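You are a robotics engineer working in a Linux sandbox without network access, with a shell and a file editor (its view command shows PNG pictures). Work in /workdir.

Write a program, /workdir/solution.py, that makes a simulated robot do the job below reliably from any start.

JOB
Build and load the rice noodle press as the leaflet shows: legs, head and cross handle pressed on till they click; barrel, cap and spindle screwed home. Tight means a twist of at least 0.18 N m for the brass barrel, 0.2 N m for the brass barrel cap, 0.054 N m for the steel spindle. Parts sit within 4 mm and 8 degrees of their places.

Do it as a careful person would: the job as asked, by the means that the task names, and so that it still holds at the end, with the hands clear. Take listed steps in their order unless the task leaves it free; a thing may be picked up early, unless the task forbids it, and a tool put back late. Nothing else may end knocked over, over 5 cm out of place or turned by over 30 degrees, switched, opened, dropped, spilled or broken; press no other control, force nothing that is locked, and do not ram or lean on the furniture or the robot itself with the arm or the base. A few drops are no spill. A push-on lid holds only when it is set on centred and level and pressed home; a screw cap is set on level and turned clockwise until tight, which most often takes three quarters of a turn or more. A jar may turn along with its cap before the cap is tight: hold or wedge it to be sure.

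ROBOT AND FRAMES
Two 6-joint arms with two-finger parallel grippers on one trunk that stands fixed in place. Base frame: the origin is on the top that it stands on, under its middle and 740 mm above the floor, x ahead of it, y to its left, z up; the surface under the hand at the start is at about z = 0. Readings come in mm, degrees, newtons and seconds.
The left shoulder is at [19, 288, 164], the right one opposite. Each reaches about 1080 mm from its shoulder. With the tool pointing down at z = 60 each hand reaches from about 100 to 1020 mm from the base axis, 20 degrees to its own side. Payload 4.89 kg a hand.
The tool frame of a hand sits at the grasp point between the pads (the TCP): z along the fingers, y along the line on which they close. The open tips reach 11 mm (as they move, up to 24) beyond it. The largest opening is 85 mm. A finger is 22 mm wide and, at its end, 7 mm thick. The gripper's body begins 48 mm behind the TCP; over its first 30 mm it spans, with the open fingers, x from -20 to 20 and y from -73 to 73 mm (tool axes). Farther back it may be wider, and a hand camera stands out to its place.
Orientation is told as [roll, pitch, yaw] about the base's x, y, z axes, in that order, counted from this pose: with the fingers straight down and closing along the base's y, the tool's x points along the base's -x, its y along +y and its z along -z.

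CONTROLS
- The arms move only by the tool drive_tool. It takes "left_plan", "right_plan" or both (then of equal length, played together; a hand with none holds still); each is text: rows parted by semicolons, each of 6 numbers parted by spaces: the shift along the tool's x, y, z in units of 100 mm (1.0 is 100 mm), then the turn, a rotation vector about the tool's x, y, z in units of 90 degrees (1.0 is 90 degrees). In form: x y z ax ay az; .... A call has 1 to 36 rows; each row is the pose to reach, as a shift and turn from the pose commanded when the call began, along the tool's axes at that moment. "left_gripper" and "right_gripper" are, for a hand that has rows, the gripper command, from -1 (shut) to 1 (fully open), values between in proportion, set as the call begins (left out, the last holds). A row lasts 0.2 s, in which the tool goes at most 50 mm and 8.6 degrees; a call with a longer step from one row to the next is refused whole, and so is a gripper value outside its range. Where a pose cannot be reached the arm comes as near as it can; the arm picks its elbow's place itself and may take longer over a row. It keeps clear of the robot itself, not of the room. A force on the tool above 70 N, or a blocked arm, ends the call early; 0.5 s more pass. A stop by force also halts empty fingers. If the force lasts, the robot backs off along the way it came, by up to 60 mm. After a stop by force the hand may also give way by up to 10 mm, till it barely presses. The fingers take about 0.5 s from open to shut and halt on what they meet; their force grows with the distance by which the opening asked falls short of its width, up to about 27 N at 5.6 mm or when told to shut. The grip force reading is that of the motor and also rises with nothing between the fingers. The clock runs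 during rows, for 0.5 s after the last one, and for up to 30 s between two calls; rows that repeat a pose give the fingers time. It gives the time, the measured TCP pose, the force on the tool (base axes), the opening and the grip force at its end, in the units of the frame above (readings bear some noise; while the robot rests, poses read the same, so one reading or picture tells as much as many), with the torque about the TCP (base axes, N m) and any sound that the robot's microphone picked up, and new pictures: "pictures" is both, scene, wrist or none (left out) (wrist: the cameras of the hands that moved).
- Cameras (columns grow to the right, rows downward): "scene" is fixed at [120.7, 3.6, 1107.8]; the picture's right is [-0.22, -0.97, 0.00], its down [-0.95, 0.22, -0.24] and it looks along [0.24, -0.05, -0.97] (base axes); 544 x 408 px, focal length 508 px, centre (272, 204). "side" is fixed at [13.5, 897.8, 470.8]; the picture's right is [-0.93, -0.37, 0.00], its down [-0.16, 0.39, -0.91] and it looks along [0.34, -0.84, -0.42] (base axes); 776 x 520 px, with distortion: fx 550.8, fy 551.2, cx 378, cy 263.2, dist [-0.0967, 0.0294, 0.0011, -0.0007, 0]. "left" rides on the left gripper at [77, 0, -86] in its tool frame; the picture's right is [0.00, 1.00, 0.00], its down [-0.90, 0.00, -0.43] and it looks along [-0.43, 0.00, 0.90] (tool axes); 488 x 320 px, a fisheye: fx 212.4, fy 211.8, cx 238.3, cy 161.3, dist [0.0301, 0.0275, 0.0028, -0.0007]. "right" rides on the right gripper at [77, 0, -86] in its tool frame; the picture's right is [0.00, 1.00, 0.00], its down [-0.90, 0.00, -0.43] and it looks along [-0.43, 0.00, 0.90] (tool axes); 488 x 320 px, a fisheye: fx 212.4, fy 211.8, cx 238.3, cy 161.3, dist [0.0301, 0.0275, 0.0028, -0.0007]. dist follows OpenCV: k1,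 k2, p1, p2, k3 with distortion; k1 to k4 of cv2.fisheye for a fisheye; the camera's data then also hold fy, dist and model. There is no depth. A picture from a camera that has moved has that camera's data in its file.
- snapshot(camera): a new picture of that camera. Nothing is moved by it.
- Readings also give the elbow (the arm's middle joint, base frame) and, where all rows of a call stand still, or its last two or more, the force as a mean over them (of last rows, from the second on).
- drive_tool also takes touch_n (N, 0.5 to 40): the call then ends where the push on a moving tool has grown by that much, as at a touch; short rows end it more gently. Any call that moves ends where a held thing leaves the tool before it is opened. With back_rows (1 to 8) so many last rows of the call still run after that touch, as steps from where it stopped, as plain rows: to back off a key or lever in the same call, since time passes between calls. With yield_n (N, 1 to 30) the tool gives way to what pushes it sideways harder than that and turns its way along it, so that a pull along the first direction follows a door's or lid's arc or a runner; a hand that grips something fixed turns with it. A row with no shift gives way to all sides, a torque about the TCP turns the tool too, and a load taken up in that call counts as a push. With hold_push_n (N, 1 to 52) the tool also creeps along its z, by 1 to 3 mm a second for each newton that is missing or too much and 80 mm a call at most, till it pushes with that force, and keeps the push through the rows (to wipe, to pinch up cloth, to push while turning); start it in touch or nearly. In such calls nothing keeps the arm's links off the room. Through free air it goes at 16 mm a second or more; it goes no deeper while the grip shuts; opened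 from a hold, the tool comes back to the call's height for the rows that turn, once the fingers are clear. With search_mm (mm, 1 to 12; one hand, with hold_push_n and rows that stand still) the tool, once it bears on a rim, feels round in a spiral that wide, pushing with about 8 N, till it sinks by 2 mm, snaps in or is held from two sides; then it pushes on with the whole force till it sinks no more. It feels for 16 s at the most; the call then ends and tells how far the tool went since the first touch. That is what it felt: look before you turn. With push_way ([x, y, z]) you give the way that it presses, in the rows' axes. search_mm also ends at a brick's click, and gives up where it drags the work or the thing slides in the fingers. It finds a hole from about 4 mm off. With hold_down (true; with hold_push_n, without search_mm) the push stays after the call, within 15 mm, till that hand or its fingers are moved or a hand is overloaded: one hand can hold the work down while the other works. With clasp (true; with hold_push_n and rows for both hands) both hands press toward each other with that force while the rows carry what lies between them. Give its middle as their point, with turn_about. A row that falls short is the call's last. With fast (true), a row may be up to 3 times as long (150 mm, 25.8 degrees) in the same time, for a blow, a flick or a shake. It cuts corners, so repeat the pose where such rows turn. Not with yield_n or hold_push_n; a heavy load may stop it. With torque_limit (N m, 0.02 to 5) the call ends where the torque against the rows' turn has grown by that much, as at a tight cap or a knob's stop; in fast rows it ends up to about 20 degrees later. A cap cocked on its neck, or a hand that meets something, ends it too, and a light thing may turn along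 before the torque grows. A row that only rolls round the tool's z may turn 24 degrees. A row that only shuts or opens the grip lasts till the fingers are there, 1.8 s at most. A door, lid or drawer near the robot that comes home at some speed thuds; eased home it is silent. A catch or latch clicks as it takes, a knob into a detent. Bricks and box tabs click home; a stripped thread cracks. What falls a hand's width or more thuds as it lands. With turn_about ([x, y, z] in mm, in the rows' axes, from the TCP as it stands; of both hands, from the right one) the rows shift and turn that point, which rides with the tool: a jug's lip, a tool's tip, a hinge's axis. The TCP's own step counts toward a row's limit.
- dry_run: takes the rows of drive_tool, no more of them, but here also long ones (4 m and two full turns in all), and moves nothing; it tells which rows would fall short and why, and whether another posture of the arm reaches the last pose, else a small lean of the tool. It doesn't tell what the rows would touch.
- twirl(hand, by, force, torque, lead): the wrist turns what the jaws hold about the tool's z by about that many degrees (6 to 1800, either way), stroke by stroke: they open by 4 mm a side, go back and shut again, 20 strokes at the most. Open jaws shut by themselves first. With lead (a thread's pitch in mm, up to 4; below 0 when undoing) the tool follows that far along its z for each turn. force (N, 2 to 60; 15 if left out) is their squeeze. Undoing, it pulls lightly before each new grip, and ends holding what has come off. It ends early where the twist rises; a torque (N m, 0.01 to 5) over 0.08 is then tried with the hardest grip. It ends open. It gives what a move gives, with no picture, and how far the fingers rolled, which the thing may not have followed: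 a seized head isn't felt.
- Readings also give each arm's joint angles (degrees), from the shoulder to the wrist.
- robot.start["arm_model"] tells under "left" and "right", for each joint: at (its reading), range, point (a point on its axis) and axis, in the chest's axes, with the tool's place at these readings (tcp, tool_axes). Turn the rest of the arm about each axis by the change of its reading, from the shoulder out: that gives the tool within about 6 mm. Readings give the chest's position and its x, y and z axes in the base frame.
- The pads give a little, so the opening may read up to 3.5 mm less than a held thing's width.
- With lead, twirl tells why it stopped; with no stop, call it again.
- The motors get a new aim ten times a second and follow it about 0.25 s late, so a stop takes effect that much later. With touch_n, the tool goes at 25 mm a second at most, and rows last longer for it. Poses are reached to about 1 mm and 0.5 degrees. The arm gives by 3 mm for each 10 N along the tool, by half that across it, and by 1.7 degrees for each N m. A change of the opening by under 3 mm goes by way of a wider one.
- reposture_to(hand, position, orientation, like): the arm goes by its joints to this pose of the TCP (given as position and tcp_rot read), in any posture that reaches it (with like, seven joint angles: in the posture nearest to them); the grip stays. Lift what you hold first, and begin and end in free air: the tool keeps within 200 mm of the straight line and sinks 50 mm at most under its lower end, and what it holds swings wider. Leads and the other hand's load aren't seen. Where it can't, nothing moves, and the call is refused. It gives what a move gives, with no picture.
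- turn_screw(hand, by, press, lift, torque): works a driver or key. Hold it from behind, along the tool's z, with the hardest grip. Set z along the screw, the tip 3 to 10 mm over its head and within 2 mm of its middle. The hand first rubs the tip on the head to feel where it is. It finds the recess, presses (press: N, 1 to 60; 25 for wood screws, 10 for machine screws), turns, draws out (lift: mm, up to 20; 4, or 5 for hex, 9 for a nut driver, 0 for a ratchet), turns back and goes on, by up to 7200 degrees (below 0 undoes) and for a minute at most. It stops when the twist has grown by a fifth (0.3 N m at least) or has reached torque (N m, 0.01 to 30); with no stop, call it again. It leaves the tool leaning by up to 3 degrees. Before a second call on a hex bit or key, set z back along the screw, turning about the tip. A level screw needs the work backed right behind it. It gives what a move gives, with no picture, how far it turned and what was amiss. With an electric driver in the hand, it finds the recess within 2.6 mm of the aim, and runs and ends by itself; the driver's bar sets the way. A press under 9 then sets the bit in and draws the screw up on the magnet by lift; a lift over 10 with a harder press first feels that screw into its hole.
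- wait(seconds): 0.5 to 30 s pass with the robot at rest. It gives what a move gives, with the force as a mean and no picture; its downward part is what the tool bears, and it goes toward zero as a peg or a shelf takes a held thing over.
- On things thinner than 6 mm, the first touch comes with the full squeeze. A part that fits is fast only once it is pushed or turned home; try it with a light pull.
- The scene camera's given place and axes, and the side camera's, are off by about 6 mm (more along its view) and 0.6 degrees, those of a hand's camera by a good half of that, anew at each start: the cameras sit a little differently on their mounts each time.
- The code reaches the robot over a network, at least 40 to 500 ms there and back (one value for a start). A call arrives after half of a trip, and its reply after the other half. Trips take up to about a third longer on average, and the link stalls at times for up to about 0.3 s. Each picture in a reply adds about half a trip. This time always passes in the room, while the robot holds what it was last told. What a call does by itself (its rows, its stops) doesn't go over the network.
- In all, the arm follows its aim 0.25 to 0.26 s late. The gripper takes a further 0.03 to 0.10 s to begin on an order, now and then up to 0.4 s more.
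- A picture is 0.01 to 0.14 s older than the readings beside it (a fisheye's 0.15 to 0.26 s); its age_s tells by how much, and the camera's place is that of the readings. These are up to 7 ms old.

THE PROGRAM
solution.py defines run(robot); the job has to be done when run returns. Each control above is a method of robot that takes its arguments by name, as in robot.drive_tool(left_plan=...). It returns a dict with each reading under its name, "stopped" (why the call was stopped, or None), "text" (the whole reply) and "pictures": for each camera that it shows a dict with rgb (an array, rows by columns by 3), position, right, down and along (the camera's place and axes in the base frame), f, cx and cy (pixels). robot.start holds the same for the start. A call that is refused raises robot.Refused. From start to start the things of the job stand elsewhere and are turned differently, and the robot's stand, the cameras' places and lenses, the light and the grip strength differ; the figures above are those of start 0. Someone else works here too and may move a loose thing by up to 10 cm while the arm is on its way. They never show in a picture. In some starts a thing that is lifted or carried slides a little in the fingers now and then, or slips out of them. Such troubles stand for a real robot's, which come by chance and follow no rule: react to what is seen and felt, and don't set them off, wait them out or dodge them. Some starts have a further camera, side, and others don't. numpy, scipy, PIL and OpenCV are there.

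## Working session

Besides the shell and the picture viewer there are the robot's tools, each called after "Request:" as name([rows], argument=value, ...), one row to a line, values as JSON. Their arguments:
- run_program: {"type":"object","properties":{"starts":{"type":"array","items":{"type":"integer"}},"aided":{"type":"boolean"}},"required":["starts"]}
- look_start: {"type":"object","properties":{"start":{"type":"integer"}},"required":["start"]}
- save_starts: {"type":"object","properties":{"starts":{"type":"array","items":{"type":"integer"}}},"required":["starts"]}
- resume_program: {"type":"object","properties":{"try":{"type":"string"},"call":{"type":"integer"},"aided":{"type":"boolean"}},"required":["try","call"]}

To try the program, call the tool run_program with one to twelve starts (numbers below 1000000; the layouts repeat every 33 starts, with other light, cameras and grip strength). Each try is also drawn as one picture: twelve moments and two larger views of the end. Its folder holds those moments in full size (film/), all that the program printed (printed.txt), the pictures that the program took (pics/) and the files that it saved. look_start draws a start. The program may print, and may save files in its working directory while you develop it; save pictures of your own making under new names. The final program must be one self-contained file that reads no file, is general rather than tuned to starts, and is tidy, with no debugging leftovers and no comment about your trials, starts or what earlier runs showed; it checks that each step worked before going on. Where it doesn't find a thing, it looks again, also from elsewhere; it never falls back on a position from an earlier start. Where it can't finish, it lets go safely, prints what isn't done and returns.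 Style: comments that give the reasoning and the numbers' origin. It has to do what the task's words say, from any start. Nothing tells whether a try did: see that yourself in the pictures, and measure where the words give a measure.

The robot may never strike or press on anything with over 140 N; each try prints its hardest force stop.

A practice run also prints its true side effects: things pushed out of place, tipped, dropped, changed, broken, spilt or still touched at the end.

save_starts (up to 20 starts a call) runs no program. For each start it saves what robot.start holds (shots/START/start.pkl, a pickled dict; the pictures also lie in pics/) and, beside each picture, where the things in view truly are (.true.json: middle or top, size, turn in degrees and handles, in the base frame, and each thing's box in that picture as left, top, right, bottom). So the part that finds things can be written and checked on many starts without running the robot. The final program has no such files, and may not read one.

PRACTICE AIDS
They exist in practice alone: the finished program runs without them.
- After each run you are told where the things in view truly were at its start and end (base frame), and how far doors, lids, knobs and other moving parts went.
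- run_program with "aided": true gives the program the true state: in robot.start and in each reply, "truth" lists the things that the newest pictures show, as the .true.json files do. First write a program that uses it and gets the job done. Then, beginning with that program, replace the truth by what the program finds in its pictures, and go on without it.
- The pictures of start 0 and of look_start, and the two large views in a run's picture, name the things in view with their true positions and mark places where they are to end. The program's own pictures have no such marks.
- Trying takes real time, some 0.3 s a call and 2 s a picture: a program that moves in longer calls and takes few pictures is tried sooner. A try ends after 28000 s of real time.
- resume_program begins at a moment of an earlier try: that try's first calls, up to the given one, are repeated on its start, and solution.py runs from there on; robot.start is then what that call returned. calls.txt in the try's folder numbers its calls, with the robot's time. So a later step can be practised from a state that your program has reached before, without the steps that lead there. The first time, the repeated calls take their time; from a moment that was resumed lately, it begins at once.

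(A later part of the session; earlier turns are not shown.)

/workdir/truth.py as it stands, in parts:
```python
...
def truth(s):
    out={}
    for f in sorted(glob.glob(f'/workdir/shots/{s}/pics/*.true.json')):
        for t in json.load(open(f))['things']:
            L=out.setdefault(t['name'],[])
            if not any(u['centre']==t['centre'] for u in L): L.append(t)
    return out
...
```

View /tmp/m.png

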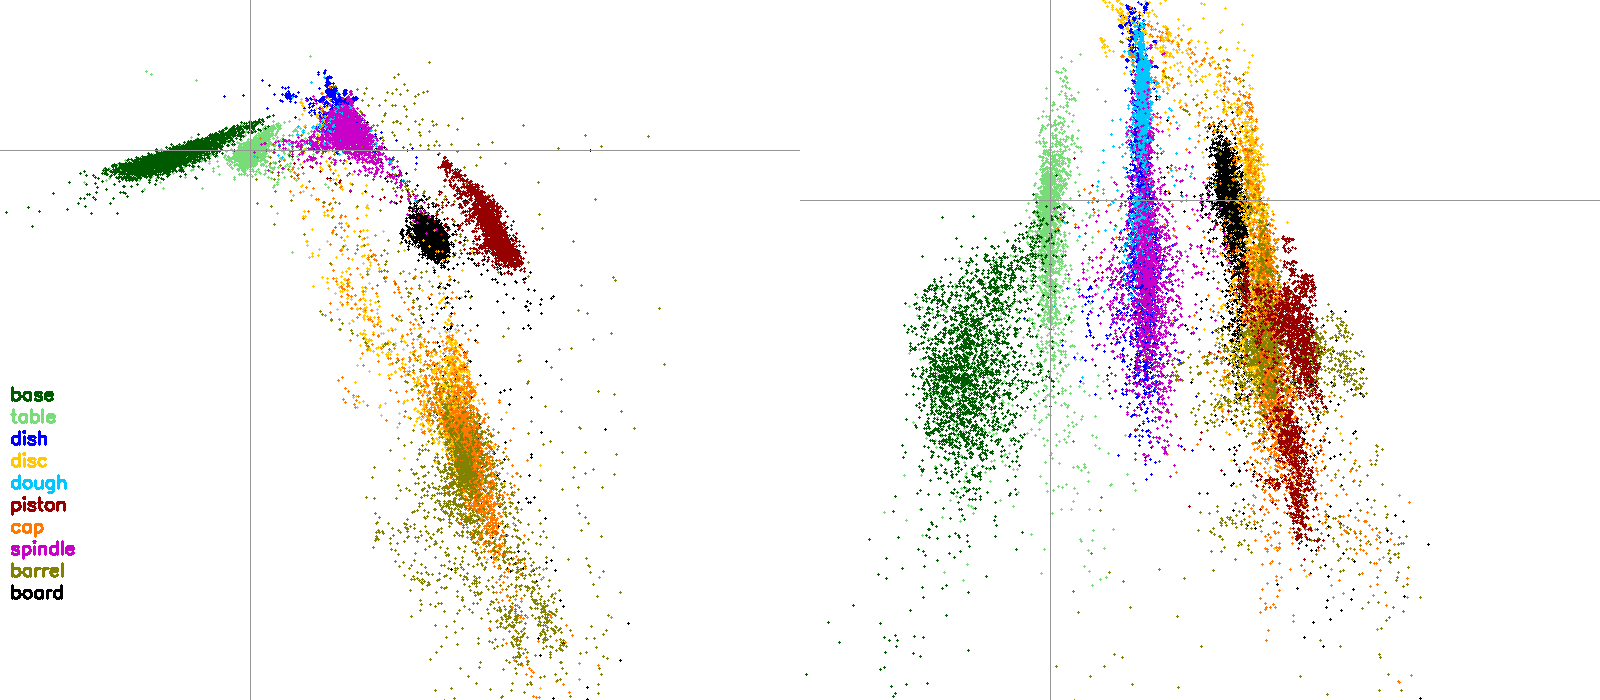

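```bash
cd /workdir; ls; ls dev src runs; cat src/s1_geometry.py
```

```text
dev
pics
runs
shots
solution.py
src
start0
truth.py
dev:
base0.py
build.sh
cam.py
colors.py
kin.py
main_data.py
main_mech1.py
main_mech2.py
mont.py
pre.py

runs:
003_start0
004_start0
005_start0
006_start0
007_start0
008_start0
009_start0
010_start0
011_start34
011_start40
011_start41
011_start44
011_start49
011_start53
011_start55
011_start57

src:
s1_geometry.py
s4_motion.py
"""Builds and loads the rice noodle press in the order of its leaflet.

Lengths are mm, angles degrees, poses 4 x 4 matrices in the base frame. The parts are found and
measured with the two hand cameras, since the fixed cameras may stand anywhere.
"""
import itertools

import cv2
import numpy as np
from scipy import ndimage
from scipy.spatial.transform import Rotation

X, Y, Z = np.eye(3)
SIDES = ("left", "right")


class Trouble(Exception):
    """A step has not worked; the text tells how."""


# ---------------------------------------------------------------------------------- geometry

def unit(v):
    return v / (np.linalg.norm(v, axis=-1, keepdims=True) + 1e-12)


def shift(*v):
    pose = np.eye(4)
    pose[:3, 3] = v[0] if len(v) == 1 else v
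    return pose


def turn(vector):
    pose = np.eye(4)
    pose[:3, :3] = Rotation.from_rotvec(vector, degrees=True).as_matrix()
    return pose


def turn_of(pose):
    return Rotation.from_matrix(pose[:3, :3]).as_rotvec(degrees=True)


def inverse(pose):
    out = np.eye(4)
    out[:3, :3] = pose[:3, :3].T
    out[:3, 3] = -pose[:3, :3].T @ pose[:3, 3]
    return out


def apply(pose, points):
    return np.asarray(points, float) @ pose[:3, :3].T + pose[:3, 3]


def angle_between(a, b):
    return np.degrees(np.arccos(np.clip(unit(a) @ unit(b), -1, 1)))


def tilt_of(pose):
    return angle_between(pose[:3, 2], Z)


def yaw_of(pose):
    return np.degrees(np.arctan2(pose[1, 0], pose[0, 0]))


def wrap(angle, period=360.0):
    return (angle + period / 2) % period - period / 2


def heading(angle):
    return np.array([np.cos(np.radians(angle)), np.sin(np.radians(angle)), 0.0])


def gap(a, b):
    return np.linalg.norm(a[:3, 3] - b[:3, 3])


def blend(a, b, share):
    pose = a @ turn(turn_of(inverse(a) @ b) * share)
    pose[:3, 3] = a[:3, 3] + (b[:3, 3] - a[:3, 3]) * share
    return pose


DOWN = turn(180 * Y)  # the tool's axes at roll, pitch and yaw 0


def tool_pose(position, roll=0.0, pitch=0.0, yaw=0.0):
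    return shift(position) @ turn(yaw * Z) @ turn(pitch * Y) @ turn(roll * X) @ DOWN


# ---------------------------------------------------------------------------------- the arms

# The right arm's chain as start["arm_model"] gives it; the left arm is its mirror image.
SHOULDER = np.array([60.0, -420.0, 164.0])
UPPER_ARM, FOREARM, OFFSET, WRIST, TOOL = 425.0, 392.0, 134.0, 100.0, 242.0
MIRROR = {"right": np.ones(3), "left": np.array([1.0, -1.0, 1.0])}
# Joint ranges less a few degrees. The elbow stops at 156, as dry_run refuses 159, and at 12 and
# the second wrist joint at 25 and 155 to stay off the poses where the arm could flip.
JOINT_LOW = np.array([-165.0, -90.0, 12.0, -60.0, 25.0, -170.0])
JOINT_HIGH = np.array([165.0, 108.0, 156.0, 267.0, 155.0, 170.0])


def chain(side, joints):
    """Tool poses and link capsules (start, end, radius) for rows of six joint angles."""
    swing, lift, bend, pitch, yaw, roll = np.radians(np.atleast_2d(joints)).T[:, :, None]
    ahead = np.cos(swing) * X + np.sin(swing) * Y
    aside = np.cos(swing) * Y - np.sin(swing) * X

    def leaning(angle):
        return np.sin(angle) * ahead + np.cos(angle) * Z

    shoulder = SHOULDER + 0 * ahead
    elbow = shoulder + UPPER_ARM * leaning(lift)
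    wrist = elbow + FOREARM * leaning(lift + bend)
    link = leaning(lift + bend - pitch + np.pi / 2)
    centre = wrist + OFFSET * aside + WRIST * link
    z = aside * np.cos(yaw) - leaning(lift + bend - pitch) * np.sin(yaw)
    x = -link * np.cos(roll) - np.cross(z, link) * np.sin(roll)
    flip = MIRROR[side]
    tool = np.zeros((len(z), 4, 4))
    tool[:, :3, 0], tool[:, :3, 2], tool[:, :3, 3] = x * flip, z * flip, (centre + TOOL * z) * flip
    tool[:, :3, 1], tool[:, 3, 3] = np.cross(tool[:, :3, 2], tool[:, :3, 0]), 1
    links = [  # the housings and tubes of this kind of arm, from the foot to the flange
        (shoulder - 150 * Z, shoulder - 140 * Z, 76), (shoulder - 100 * Z, shoulder + 20 * Z, 60),
        (shoulder + 38 * aside, shoulder + 158 * aside, 60),
        (shoulder + 138 * aside, elbow + 138 * aside, 52),
        (elbow + 27 * aside, elbow + 147 * aside, 57), (elbow + 7 * aside, wrist + 7 * aside, 40),
        (wrist - 13 * aside, wrist + OFFSET * aside, 42),
        (wrist + OFFSET * aside - 10 * link, centre + 10 * link, 42),
        (centre - 20 * z, centre + 130 * z, 42)]
    return tool, [(a * flip, b * flip, radius) for a, b, radius in links]


def solve_arm(side, pose):
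    """Joint angles for a tool pose in the posture that the arms start in, or None."""
    x, z, tcp = (pose[:3, k] * MIRROR[side] for k in (0, 2, 3))
    centre = tcp - TOOL * z - SHOULDER
    reach = np.hypot(centre[0], centre[1])
    if reach < OFFSET + 10:
        return None
    swing = np.degrees(np.arctan2(centre[1], centre[0]) - np.arcsin(OFFSET / reach))
    ahead, aside = heading(swing), heading(swing + 90)
    lean = np.arctan2(-z @ ahead, -z[2])
    link = ahead * np.cos(lean) - Z * np.sin(lean)
    out, up = (centre - WRIST * link) @ ahead, (centre - WRIST * link)[2]
    cosine = (out ** 2 + up ** 2 - UPPER_ARM ** 2 - FOREARM ** 2) / (2 * UPPER_ARM * FOREARM)
    if abs(cosine) > 1:
        return None
    bend = np.arccos(cosine)
    lift = np.arctan2(out, up) - np.arctan2(FOREARM * np.sin(bend), UPPER_ARM + FOREARM * cosine)
    roll = np.arctan2(x @ np.cross(link, z), -x @ link)
    joints = np.r_[swing, np.degrees([lift, bend, lift + bend - lean, np.arccos(z @ aside), roll])]
    return joints if np.all((joints >= JOINT_LOW) & (joints <= JOINT_HIGH)) else None


FULL_OPEN = 85.0


def tip_reach(opening):
    """How far the finger tips lie beyond the TCP: 11 mm open, 24 mm shut, on 57 mm links."""
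    return np.sqrt(57.0 ** 2 - (opening / 2 - 5) ** 2) - 32.5


def hand_spheres(opening):
    """The gripper and its camera as spheres (x, y, z, radius) in the tool frame."""
    tip, half = tip_reach(opening), opening / 2
    spheres = [(0, 0, -100, 40), (80, 0, -100, 21), (55, 0, -115, 12)]
    for sign in (-1, 1):
        spheres += [(x, sign * (half + 3.5), tip - back, 3.5)
                    for x in (-7.5, 0, 7.5) for back in (3.5, 10, 17, 24, 31)]
        spheres += [(x, sign * (half + 8), tip - 40, 9) for x in (-5, 5)]
        spheres += [(x, sign * (half + 12), tip - 54, 14) for x in (-5, 5)]
        spheres += [(0, sign * (0.6 * half + 28), tip - 72, 20), (0, sign * 22, -72, 24)]
    return np.array(spheres, float)


def link_spheres(links):
    """Capsules as rows of spheres: centres (poses, spheres, 3) and radii."""
    centres, radii = [], []
    for start, end, radius in links:
        count = int(np.linalg.norm(end[0] - start[0]) / radius) + 2
        centres.append(start[:, None] + (end - start)[:, None] * np.linspace(0, 1, count)[:, None])
        radii += [radius] * count
    return np.concatenate(centres, 1), np.array(radii, float)


def capsule_distance(points, start, end, radius):
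    run, offset = end - start, points - start
    share = np.clip((offset * run).sum(-1) / ((run * run).sum(-1) + 1e-9), 0, 1)
    return np.linalg.norm(offset - share[..., None] * run, axis=-1) - radius


def cylinder_distance(points, start, end, radius):
    length, offset = np.linalg.norm(end - start), points - start
    along = offset @ (end - start) / length
    out = np.sqrt(np.maximum((offset * offset).sum(-1) - along ** 2, 0)) - radius
    over = np.abs(along - length / 2) - length / 2
    return np.hypot(np.maximum(out, 0), np.maximum(over, 0)) + np.minimum(np.maximum(out, over), 0)


def box_distance(points, pose, half):
    over = np.abs(apply(inverse(pose), points)) - half
    return np.linalg.norm(np.maximum(over, 0), axis=-1) + np.minimum(over.max(-1), 0)
```

```bash
cd /workdir; cat src/s4_motion.py; cat dev/build.sh dev/pre.py dev/cam.py truth.py dev/main_data.py dev/main_mech1.py
```

```text
# ---------------------------------------------------------------------------------- the room

# The camera mast between the arms, as capsules: foot, plate, pole.
MAST = [((0, 0, 0), (0, 0, 40), 52), ((-85, 0, 100), (52, 0, 100), 32),
        ((0, 0, 105), (-180, 0, 850), 20)]
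SHELF_FRONT, SHELF_UNDER = 400.0, 650.0
LEAFLET_HALF_WIDTH, LEAFLET_TOP, LEAFLET_SLOPE = 210.0, 265.0, 63.0  # an A3 sheet on an easel
BOARD_TOP = 12.0
SAFE_HEIGHT = 105.0  # over the tallest loose part: the legs in their holders reach 86


class Room:
    """What the arms have to keep clear of. Until they are seen, walls and leaflet count as near."""

    def __init__(self):
        self.side_wall = -565.0
        self.back_wall = 730.0
        self.leaflet = shift(460, 0, 0)  # the middle of its lower edge, x away from the robot
        self.leaflet_half_width = 400.0
        self.boards = []  # pose and half sizes
        self.parts = {}

    def fixed_distance(self, points):
        x, y, z = np.moveaxis(points, -1, 0)
        distance = np.minimum(y - self.side_wall, self.back_wall - x)
        distance = np.minimum(distance, np.maximum(SHELF_FRONT - x, SHELF_UNDER - z))
        for start, end, radius in MAST:
            mast = capsule_distance(points, np.array(start, float), np.array(end, float), radius)
            distance = np.minimum(distance, mast - 8)
        x, y, z = np.moveaxis(apply(inverse(self.leaflet), points), -1, 0)
        slope = np.radians(LEAFLET_SLOPE)
        easel = np.maximum(np.maximum(z * np.cos(slope) - x * np.sin(slope), z - LEAFLET_TOP),
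                           np.abs(y) - self.leaflet_half_width)
        return np.minimum(distance, easel)

    def floor_distance(self, points):
        distance = points[..., 2]
        for pose, half in self.boards:
            distance = np.minimum(distance, box_distance(points, pose, half))
        return distance

    def part_distance(self, points, skip=()):
        distance = np.full(points.shape[:-1], 500.0)
        for name, part in self.parts.items():
            if name not in skip:
                distance = np.minimum(distance, part.distance(points))
        return distance


# ---------------------------------------------------------------------------------- moving

ROW_MM, ROW_DEGREES, ROWS = 45.0, 8.0, 36  # just under what one row and one call may hold
CAMERA_PLACE = np.array([77.0, 0.0, -86.0])  # in the tool frame
SIGHT = np.array([-0.31, 0.0, 0.95])  # a line of sight well clear of the fingers
SELF_MARGIN = 33.0  # the controller halts the hand 6 to 35 mm off its own shoulder


class Arm:
    """One arm: its readings, its commanded pose and moves that keep clear of the room."""

    def __init__(self, robot, side, room, readings):
        self.robot, self.side, self.room, self.readings = robot, side, room, readings
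        self.other = None
        self.aim = self.pose
        self.load = None  # the name of the part in the fingers
        self.load_spheres = np.zeros((0, 4))
        self.random = np.random.default_rng(0)

    def read(self, name):
        return self.readings[f"{self.side}_{name}"]

    @property
    def pose(self):
        return tool_pose(self.read("position"), *self.read("tcp_rot"))

    @property
    def joints(self):
        return np.delete(self.read("joint angles"), 2)  # the third reading is no joint

    @property
    def opening(self):
        return float(np.clip(self.read("grip_width"), 0, FULL_OPEN))

    @property
    def force(self):
        return np.array(self.read("contact_force"))

    def call(self, control, **arguments):
        reply = getattr(self.robot, control)(**arguments)
        self.readings.update(reply)
        return reply

    def spheres(self, joints, opening, load):
        """Centres and radii of the arm's spheres, then the hand's, with the link capsules."""
        tool, links = chain(self.side, joints)
        centres, radii = link_spheres(links[2:])
        hand = np.vstack([hand_spheres(opening), load])
        carried = np.einsum("nij,kj->nki", tool[:, :3, :3], hand[:, :3]) + tool[:, None, :3, 3]
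        return np.concatenate([centres, carried], 1), np.r_[radii, hand[:, 3]], len(hand), links

    def clearance(self, joints, opening=None, load=None, skip=()):
        """For each row of joints: the slack left over the margins to robot and room, the
        distance to the parts, and the hand's height over table and boards."""
        opening = self.opening if opening is None else opening
        load = self.load_spheres if load is None else load
        centres, radii, count, links = self.spheres(joints, opening, load)
        slack = (self.room.fixed_distance(centres) - radii).min(1) - 12
        hand = slice(-count - 5, None)  # with the last wrist housing
        for start, end, radius in links[:4]:
            own = capsule_distance(centres[:, hand], start[:, None], end[:, None], radius)
            slack = np.minimum(slack, (own - radii[hand]).min(1) - SELF_MARGIN)
        start, end, radius = links[5]
        own = capsule_distance(centres[:, -count:], start[:, None], end[:, None], radius)
        slack = np.minimum(slack, (own - radii[-count:]).min(1) - 15)
        tool, others = chain(self.other.side, self.other.joints)
        others = [(a[0], b[0], r) for a, b, r in others]
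        others.append((apply(tool[0], (0, 0, -80)), apply(tool[0], (0, 0, -30)), 95))
        for start, end, radius in others:
            between = capsule_distance(centres, start, end, radius) - radii
            slack = np.minimum(slack, between.min(1) - SELF_MARGIN)
        parts = (self.room.part_distance(centres, (self.load, *skip)) - radii).min(1)
        floor = (self.room.floor_distance(centres) - radii).min(1)
        return slack, parts, floor

    def solve_line(self, poses, step=12.0):
        """Joint angles all along straight moves through the poses, or None if out of reach."""
        rows = [solve_arm(self.side, poses[0])]
        for a, b in zip(poses, poses[1:]):
            count = int(max(gap(a, b) / step, np.linalg.norm(turn_of(inverse(a) @ b)) / 6)) + 1
            rows += [solve_arm(self.side, blend(a, b, (k + 1) / count)) for k in range(count)]
        if any(row is None for row in rows) or np.abs(np.diff(rows, axis=0)).max(initial=0) > 40:
            return None
        return np.array(rows)

    def route(self, goal):
        """Joint angles along a free way to the goal: direct, or by one or two poses between."""
        start = self.joints
        slack, parts, floor = self.clearance(np.array([start, goal]))
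        least = (min(0, slack.min()) - 1, min(25, parts.min() - 1),
                 min(SAFE_HEIGHT - BOARD_TOP, floor.min() - 1))

        def between(a, b, step):
            return np.linspace(a, b, int(np.abs(b - a).max() / step) + 2)

        def free(a, b):
            return all((value >= bound).all()
                       for value, bound in zip(self.clearance(between(a, b, 2.5)), least))

        def way(*points):
            return np.vstack([between(a, b, 0.5) for a, b in zip(points, points[1:])])

        if free(start, goal):
            return way(start, goal)
        ends = chain(self.side, np.array([start, goal]))[0][:, :3, 3]
        vias = []
        for _ in range(400):
            share = self.random.uniform(-0.1, 1.1)
            place = ends[0] + (ends[1] - ends[0]) * share + self.random.normal(0, 70, 3) + 50 * Z
            via = solve_arm(self.side, tool_pose(place, *self.random.normal(0, 12, 2)))
            if via is not None:
                via[5] = start[5] + (goal[5] - start[5]) * self.random.uniform()
                vias.append(via)
        vias = np.array(vias).reshape(-1, 6)
        if len(vias):
            vias = vias[np.all([v >= b for v, b in zip(self.clearance(vias), least)], 0)]
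        vias = sorted(vias, key=lambda q: np.linalg.norm(q - start) + np.linalg.norm(q - goal))
        from_start, to_goal = [], []
        for via in vias[:60]:
            first, second = free(start, via), free(via, goal)
            if first and second:
                return way(start, via, goal)
            from_start += [via] * first
            to_goal += [via] * second
        for a, b in itertools.product(from_start[:8], to_goal[:8]):
            if free(a, b):
                return way(start, a, b, goal)
        raise Trouble(f"the {self.side} arm finds no free way")

    def drive(self, poses, opening=None, **options):
        """One call of drive_tool through the poses; keeps track of the commanded pose."""
        steps = [inverse(self.aim) @ pose for pose in poses]
        rows = [np.r_[step[:3, 3] / 100, turn_of(step) / 90] for step in steps]
        options[f"{self.side}_plan"] = "; ".join(" ".join(f"{v:.5f}" for v in r) for r in rows)
        if opening is not None:
            options[f"{self.side}_gripper"] = float(np.clip(opening / FULL_OPEN * 2 - 1, -1, 1))
        reply = self.call("drive_tool", **options)
        astray = gap(self.pose, poses[-1]) > 7 + 0.3 * np.linalg.norm(self.force) \
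            or np.linalg.norm(turn_of(inverse(self.pose) @ poses[-1])) > 3
        reply["arrived"] = not (reply["stopped"] or astray)
        self.aim = poses[-1] if reply["arrived"] and "hold_push_n" not in options else self.pose
        return reply

    def play(self, path, speed=1.0, rest=1, opening=None, **options):
        """Drives along a finely sampled path of poses, easing in and out."""
        steps = [max(gap(a, b) / ROW_MM, np.linalg.norm(turn_of(inverse(a) @ b)) / ROW_DEGREES)
                 for a, b in zip(path, path[1:])]
        done = np.r_[0, np.cumsum(steps)] + 1e-9 * np.arange(len(path))
        count = 1
        while True:
            k = np.arange(count)
            sizes = speed * np.minimum(1, np.minimum((k + 1) / 3, (count - k) / 4))
            if sizes.sum() >= done[-1]:
                break
            count += 1
        marks = np.interp(np.cumsum(sizes) / sizes.sum() * done[-1], done, np.arange(len(path)))
        lows = np.minimum(marks.astype(int), len(path) - 2)
        poses = [blend(path[low], path[low + 1], mark - low) for low, mark in zip(lows, marks)]
        poses += poses[-1:] * rest
        while True:
            count = 1  # a call's rows are rotation vectors, so it turns by less than half a turn
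            while count < min(ROWS, len(poses)) and \
                    np.linalg.norm(turn_of(inverse(self.aim) @ poses[count])) < 170:
                count += 1
            reply = self.drive(poses[:count], opening, **options)
            poses, opening = poses[count:], None
            if not poses or not reply["arrived"]:
                return reply

    def line(self, goal, speed=1.0, **options):
        return self.play([self.aim, goal], speed, **options)

    def travel(self, goal, opening=None, rest=2):
        """Goes to a pose through free air."""
        joints = solve_arm(self.side, goal)
        if joints is None:
            raise Trouble(f"a pose is out of the {self.side} arm's reach")
        for _ in range(2):
            path = [self.aim, *chain(self.side, self.route(joints))[0][2:-1], goal]
            if self.play(path, rest=rest, opening=opening)["arrived"]:
                return
        raise Trouble(f"the {self.side} arm is stopped on its way")

    def settle(self, goal, within=0.5):
        """The joints stick by a few mm after a move; small nudges take that out."""
        for _ in range(4):
            miss = inverse(self.pose) @ goal
            if np.linalg.norm(miss[:3, 3]) < within and np.linalg.norm(turn_of(miss)) < 0.6:
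                break
            nudge = blend(np.eye(4), miss, 0.7)
            if np.linalg.norm(turn_of(miss)) < 0.45:
                nudge[:3, :3] = np.eye(3)
            self.line(self.aim @ nudge, 0.1, rest=0)
        self.aim = blend(self.pose, goal, 0.5)

    def set_opening(self, opening):
        return self.drive([self.aim], opening)

    def viewpoint(self, target, seen_from=(), distance=205.0):
        """A tool pose near the present one whose camera has a free sight of the target,
        from a direction well apart from those in seen_from. None if there is none."""
        choices = []
        for yaw, pitch in itertools.product(range(0, 360, 20), (0, 15, 30, 45, -15, -30)):
            pose = tool_pose(np.zeros(3), 0, pitch, yaw)
            sight = pose[:3, :3] @ SIGHT
            pose[:3, 3] = target - distance * sight - pose[:3, :3] @ CAMERA_PLACE
            pose[:3, 3] -= sight * max(0, (SAFE_HEIGHT + 15 - pose[2, 3]) / -sight[2])
            joints = solve_arm(self.side, pose)
            if joints is not None:
                apart = min((angle_between(sight, old) for old in seen_from), default=45)
                cost = np.abs(joints - self.joints).max() + 8 * max(0, 36 - apart) + abs(pitch)
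                choices.append((cost, pose, joints))
        if not choices:
            return None
        choices.sort(key=lambda choice: choice[0])
        slack, parts, _ = self.clearance(np.array([c[2] for c in choices]), FULL_OPEN)
        for (_, pose, joints), room, apart in zip(choices, slack, parts):
            sight = np.linspace(apply(pose, CAMERA_PLACE), target, 20)[:-2]
            links = chain(self.side, joints)[1][:4] + chain(self.other.side, self.other.joints)[1]
            hidden = any(capsule_distance(sight, a[0], b[0], r).min() < 10 for a, b, r in links)
            if room > 0 and apart > 20 and not hidden and self.room.fixed_distance(sight).min() > 0:
                return pose
        return None
#!/bin/bash
# usage: build.sh main.py [modules...]
cd /workdir; m=$1; shift
if [ $# -eq 0 ]; then cat src/s*.py > solution.py; else for k in "$@"; do cat src/s$k*.py; done > solution.py; fi
[ -n "$m" ] && [ "$m" != "-" ] && cat $m >> solution.py
python3 -c "import ast;ast.parse(open('/workdir/solution.py').read())" && wc -l solution.py; date

import time
def mk(robot):
    room=Room(); rd=dict(robot.start)
    L,R=Arm(robot,'left',room,rd),Arm(robot,'right',room,rd); L.other,R.other=R,L
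    room.side_wall=-625; room.leaflet=shift(505,89,0); room.leaflet_half_width=210
    return room,L,R
SKIP=('clock','left_','right_','chest','left joints','right joints')
def rep(a,tag,r):
    extra=[l for l in r['text'].split('\n') if not l.startswith(SKIP)]
    print(tag,r['clock'],a.read('position'),a.read('tcp_rot'),'F',a.read('contact_force'),'T',a.read('torque'),'w',a.read('grip_width'),a.read('finger_force'),extra)
import numpy as np, json, cv2
from PIL import Image
def load(f):
    d=json.load(open(f.replace('.png','.json'))); d['rgb']=np.array(Image.open(f).convert('RGB'))
    for k in ('position','right','down','along'): d[k]=np.array(d[k],float)
    return d
def proj(c,P):
    P=np.asarray(P,float)-c['position']
    x,y,z=P@c['right'],P@c['down'],P@c['along']
    m=c.get('model')
    if m=='fisheye':
        r=np.hypot(x,y)+1e-9; t=np.arctan2(r,z); k=c['dist']; t2=t*t
        d=t*(1+t2*(k[0]+t2*(k[1]+t2*(k[2]+t2*k[3]))))
        a,b=x/r*d,y/r*d
    else:
        a,b=x/z,y/z
        if m=='radial':
            k1,k2,p1,p2,k3=c['dist']; r2=a*a+b*b; g=1+r2*(k1+r2*(k2+r2*k3))
            a,b=a*g+2*p1*a*b+p2*(r2+2*a*a), b*g+p1*(r2+2*b*b)+2*p2*a*b
    return np.stack([c['cx']+c['f']*a,c['cy']+c.get('fy',c['f'])*b],-1)
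def sample(c,P):
    uv=proj(c,P).astype(np.float32)
    return cv2.remap(c['rgb'],uv[...,0],uv[...,1],cv2.INTER_CUBIC)
def ray(c,uv):
    uv=np.asarray(uv,float)
    a=(uv[...,0]-c['cx'])/c['f']; b=(uv[...,1]-c['cy'])/c.get('fy',c['f'])
    if c.get('model')=='fisheye':
        d=np.hypot(a,b)+1e-9; t=d.copy(); k=c['dist']
        for _ in range(12):
            t2=t*t; t=d/(1+t2*(k[0]+t2*(k[1]+t2*(k[2]+t2*k[3]))))
        v=np.stack([a/d*np.sin(t),b/d*np.sin(t),np.cos(t)],-1)
    else: v=np.stack([a,b,np.ones_like(a)],-1)
    v=v@np.array([c['right'],c['down'],c['along']])
    return v/np.linalg.norm(v,axis=-1,keepdims=True)
def persp(c,target,fov_mm,n=400,up=(0,0,1)):
    """virtual pinhole view centred on target"""
    t=np.array(target,float); a=t-c['position']; a/=np.linalg.norm(a)
    r=np.cross(a,up); r/=np.linalg.norm(r); d=np.cross(a,r)
    g=(np.arange(n)-n/2+.5)*fov_mm/n
    return sample(c,t+g[None,:,None]*r+g[:,None,None]*d)
import json,glob,pickle
def truth(s):
    out={}
    for f in sorted(glob.glob(f'/workdir/shots/{s}/pics/*.true.json')):
        for t in json.load(open(f))['things']:
            L=out.setdefault(t['name'],[])
            if not any(u['centre']==t['centre'] for u in L): L.append(t)
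    return out
def start(s): return pickle.load(open(f'/workdir/shots/{s}/start.pkl','rb'))
import time,pickle
SURVEY=[((440,-370,260),5,0),((370,-375,220),30,0),((350,-250,220),30,0),((420,-220,250),0,0),((350,-110,220),30,0),((400,-60,250),0,0)]
def run(robot):
    t0=time.time()
    room=Room(); rd=dict(robot.start)
    L,R=Arm(robot,'left',room,rd),Arm(robot,'right',room,rd); L.other,R.other=R,L
    data=[]; known={}
    def snap(a,tag):
        r=a.call('snapshot',camera=a.side)
        data.append(dict(side=a.side,tag=tag,pic=r['pictures'][a.side],tool=a.pose,opening=a.opening,truth=r.get('truth')))
        for t in r.get('truth') or []: known[t['name']]=t
    for a in (L,R):
        p=a.aim.copy(); p[2,3]=max(p[2,3],305); a.line(p)
    L.travel(tool_pose([420,400,260]))
    for a in (R,L):
        for p,pitch,yaw in SURVEY:
            try: a.travel(tool_pose(np.array(p)*MIRROR[a.side],0,pitch,yaw)); snap(a,'survey')
            except Trouble as e: print(a.side,p,e)
        if 'noodle press leaflet' in known:
            t=known['noodle press leaflet']; room.leaflet=shift(t['centre'][0],t['centre'][1],0)@turn((t['yaw']+90)*Z)@shift(-97,0,0); room.leaflet_half_width=210
        room.side_wall=known['press barrel board']['centre'][1]-360
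        b=np.array(known['noodle press base']['centre'])
        for yaw,pitch in ((0,0),(100,10),(-100,-10)):
            try:
                T=tool_pose(b*[1,1,0]+[0,0,135],0,pitch,yaw*MIRROR[a.side][1]+(30 if a is R else -30)); a.travel(T); snap(a,'calib')
            except Trouble as e: print(a.side,'calib',yaw,e)
        for n in (['brass barrel','steel spindle','wooden piston','brass barrel cap','rice dough roll'] if a is R else ['noodle dish','three-armed press head','steel leg']):
            if n not in known: print('unseen',n); continue
            c=np.array(known[n]['centre']); seen=[]
            for k in range(2):
                T=a.viewpoint(c,seen)
                if T is None: print('no view',n,k); break
                try: a.travel(T)
                except Trouble as e: print(n,e); break
                snap(a,n); seen.append(unit(c-apply(T,CAMERA_PLACE)))
        a.travel(tool_pose(np.array([420,-400,260])*MIRROR[a.side]))
    pickle.dump(data,open('data.pkl','wb'))
    print('real',time.time()-t0)

import time
def mk(robot):
    room=Room(); rd=dict(robot.start)
    L,R=Arm(robot,'left',room,rd),Arm(robot,'right',room,rd); L.other,R.other=R,L
    room.side_wall=-625; room.leaflet=shift(505,89,0); room.leaflet_half_width=210
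    return room,L,R
SKIP=('clock','left_','right_','chest','left joints','right joints')
def rep(a,tag,r):
    extra=[l for l in r['text'].split('\n') if not l.startswith(SKIP)]
    print(tag,r['clock'],a.read('position'),a.read('tcp_rot'),'F',a.read('contact_force'),'T',a.read('torque'),'w',a.read('grip_width'),a.read('finger_force'),extra)
def run(robot):
    t0=time.time()
    room,L,R=mk(robot)
    legs=[(414,192),(414,262),(413,332)]
    for k,(x,y) in enumerate(legs):
        L.travel(tool_pose([x,y,130],0,0,0),opening=45)
        L.settle(tool_pose([x,y,130],0,0,0))
        r=L.line(tool_pose([x,y,74]),0.4); rep(L,'down',r)
        r=L.set_opening(0); rep(L,'grip',r)
        r=L.line(tool_pose([x,y,150]),0.4,pictures='wrist'); rep(L,'up',r)
        s=np.array([320,9,0])+75*heading(-3+120*k)
        L.travel(tool_pose(s+150*Z)); L.line(tool_pose(s+90*Z),0.5); L.settle(tool_pose(s+90*Z))
        r=L.line(tool_pose(s+60*Z),0.1,touch_n=3); rep(L,'touch',r)
        if k==0:
            for f in (5,10,15,20,25,30):
                r=L.drive([L.aim]*6,hold_push_n=f); rep(L,f'push{f}',r)
        else:
            r=L.drive([L.aim]*6,hold_push_n=25,search_mm=5); rep(L,'search',r)
        r=L.call('wait',seconds=0.5); rep(L,'wait',r)
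        r=L.line(L.aim@shift(0,0,-3),0.1,touch_n=6); rep(L,'pull',r)
        r=L.set_opening(45); rep(L,'open',r)
        r=L.line(tool_pose(s+150*Z),0.5,pictures='wrist')
    print('real',time.time()-t0)
```

```bash
cd /workdir; cat dev/main_mech2.py; python3 -c "
from truth import *
t=truth(0)
for k,v in t.items():
    for u in v: print(k,{a:b for a,b in u.items() if a not in('name','box')})
"; ls runs/010_start0 runs/010_start0/pics; cat runs/010_start0/calls.txt | tail -20; tail -30 runs/010_start0/printed.txt
```

```text
def run(robot):
    t0=time.time()
    room,L,R=mk(robot)
    L.line(L.aim@shift(0,0,-10),0.3,opening=85)
    for t,yaw,pitch in (([330,330,130],0,10),([330,330,130],-60,0),([330,330,100],-100,-20),([300,300,100],60,-15),([300,250,100],0,0),([310,190,100],90,0)):
        try:
            L.travel(tool_pose(t,0,pitch,yaw)); r=L.call('snapshot',camera='left')
        except Trouble as e: print(t,e)
    print('real',time.time()-t0)
noodle press base {'centre': [320.0, 9.0, 11.0], 'size': [188.0, 188.0, 21.0], 'yaw': -93.0, 'tilt': 0, 'foot_top_z': [0.0, 21.0]}
noodle dish {'centre': [230.0, 188.0, 21.0], 'size': [92.0, 90.0, 18.0], 'yaw': -143.0, 'tilt': 0, 'foot_top_z': [12.0, 30.0]}
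pierced brass disc {'centre': [238.0, -150.0, 23.0], 'size': [50.0, 50.0, 6.0], 'yaw': -90.0, 'tilt': 0, 'foot_top_z': [20.0, 26.0]}
rice dough roll {'centre': [428.0, -364.0, 29.0], 'size': [37.0, 36.0, 34.0], 'yaw': -73.0, 'tilt': 0, 'foot_top_z': [12.0, 46.0]}
wooden piston {'centre': [168.0, -163.0, 13.0], 'size': [41.0, 41.0, 26.0], 'yaw': 173.0, 'tilt': 0, 'foot_top_z': [0.0, 26.0]}
steel leg {'centre': [413.0, 332.0, 50.0], 'size': [17.0, 17.0, 72.0], 'yaw': -89.0, 'tilt': 0, 'foot_top_z': [14.0, 86.0]}
steel leg {'centre': [414.0, 262.0, 50.0], 'size': [17.0, 17.0, 72.0], 'yaw': -89.0, 'tilt': 0, 'foot_top_z': [14.0, 86.0]}
steel leg {'centre': [414.0, 192.0, 50.0], 'size': [17.0, 17.0, 72.0], 'yaw': -89.0, 'tilt': 0, 'foot_top_z': [14.0, 86.0]}
three-armed press head {'centre': [270.0, 386.0, 24.0], 'size': [149.0, 132.0, 23.0], 'yaw': -118.0, 'tilt': 0, 'foot_top_z': [12.0, 35.0]}
brass barrel {'centre': [422.0, -219.0, 46.0], 'size': [51.0, 51.0, 68.0], 'yaw': 165.0, 'tilt': 0, 'foot_top_z': [12.0, 80.0]}
brass barrel cap {'centre': [246.0, -234.0, 23.0], 'size': [60.0, 60.0, 22.0], 'yaw': -135.0, 'tilt': 0, 'foot_top_z': [12.0, 34.0]}
steel spindle {'centre': [393.0, -126.0, 44.0], 'size': [23.0, 23.0, 64.0], 'yaw': 117.0, 'tilt': 0, 'foot_top_z': [12.0, 76.0]}
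cross handle {'centre': [323.0, -295.0, 27.0], 'size': [110.0, 22.0, 16.0], 'yaw': -90.0, 'tilt': 0, 'foot_top_z': [19.0, 35.0]}
noodle press leaflet {'centre': [601.0, 89.0, 133.0], 'size': [420.0, 193.0, 265.0], 'yaw': -92.0, 'tilt': 0, 'foot_top_z': [0.0, 265.0]}
press barrel board {'centre': [328.0, -240.0, 17.0], 'size': [260.0, 260.0, 34.0], 'yaw': -90.0, 'tilt': 0, 'foot_top_z': [0.0, 34.0]}
press frame board {'centre': [323.0, 282.0, 12.0], 'size': [300.0, 260.0, 24.0], 'yaw': -89.0, 'tilt': 0, 'foot_top_z': [0.0, 24.0]}
runs/010_start0:
calls.txt
film
film.png
pics
printed.txt
solution.py

runs/010_start0/pics:
070_left.json
070_left.png
074_left.json
074_left.png
077_left.json
077_left.png
079_left.json
079_left.png
082_left.json
082_left.png
084_left.json
084_left.png
087_left.json
087_left.png
48 83.6 s drive_tool
49 85.2 s drive_tool
50 101.7 s drive_tool
51 102.8 s wait
52 104.1 s drive_tool
53 105.2 s drive_tool
54 107.5 s drive_tool
55 109.2 s drive_tool
56 112.7 s drive_tool
57 112.9 s snapshot
58 116.4 s drive_tool
59 116.6 s snapshot
60 119.7 s drive_tool
61 119.9 s snapshot
62 126.4 s drive_tool
63 126.6 s snapshot
64 130.2 s drive_tool
65 130.4 s snapshot
66 134.5 s drive_tool
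67 134.7 s snapshot
real 27.903812885284424
```

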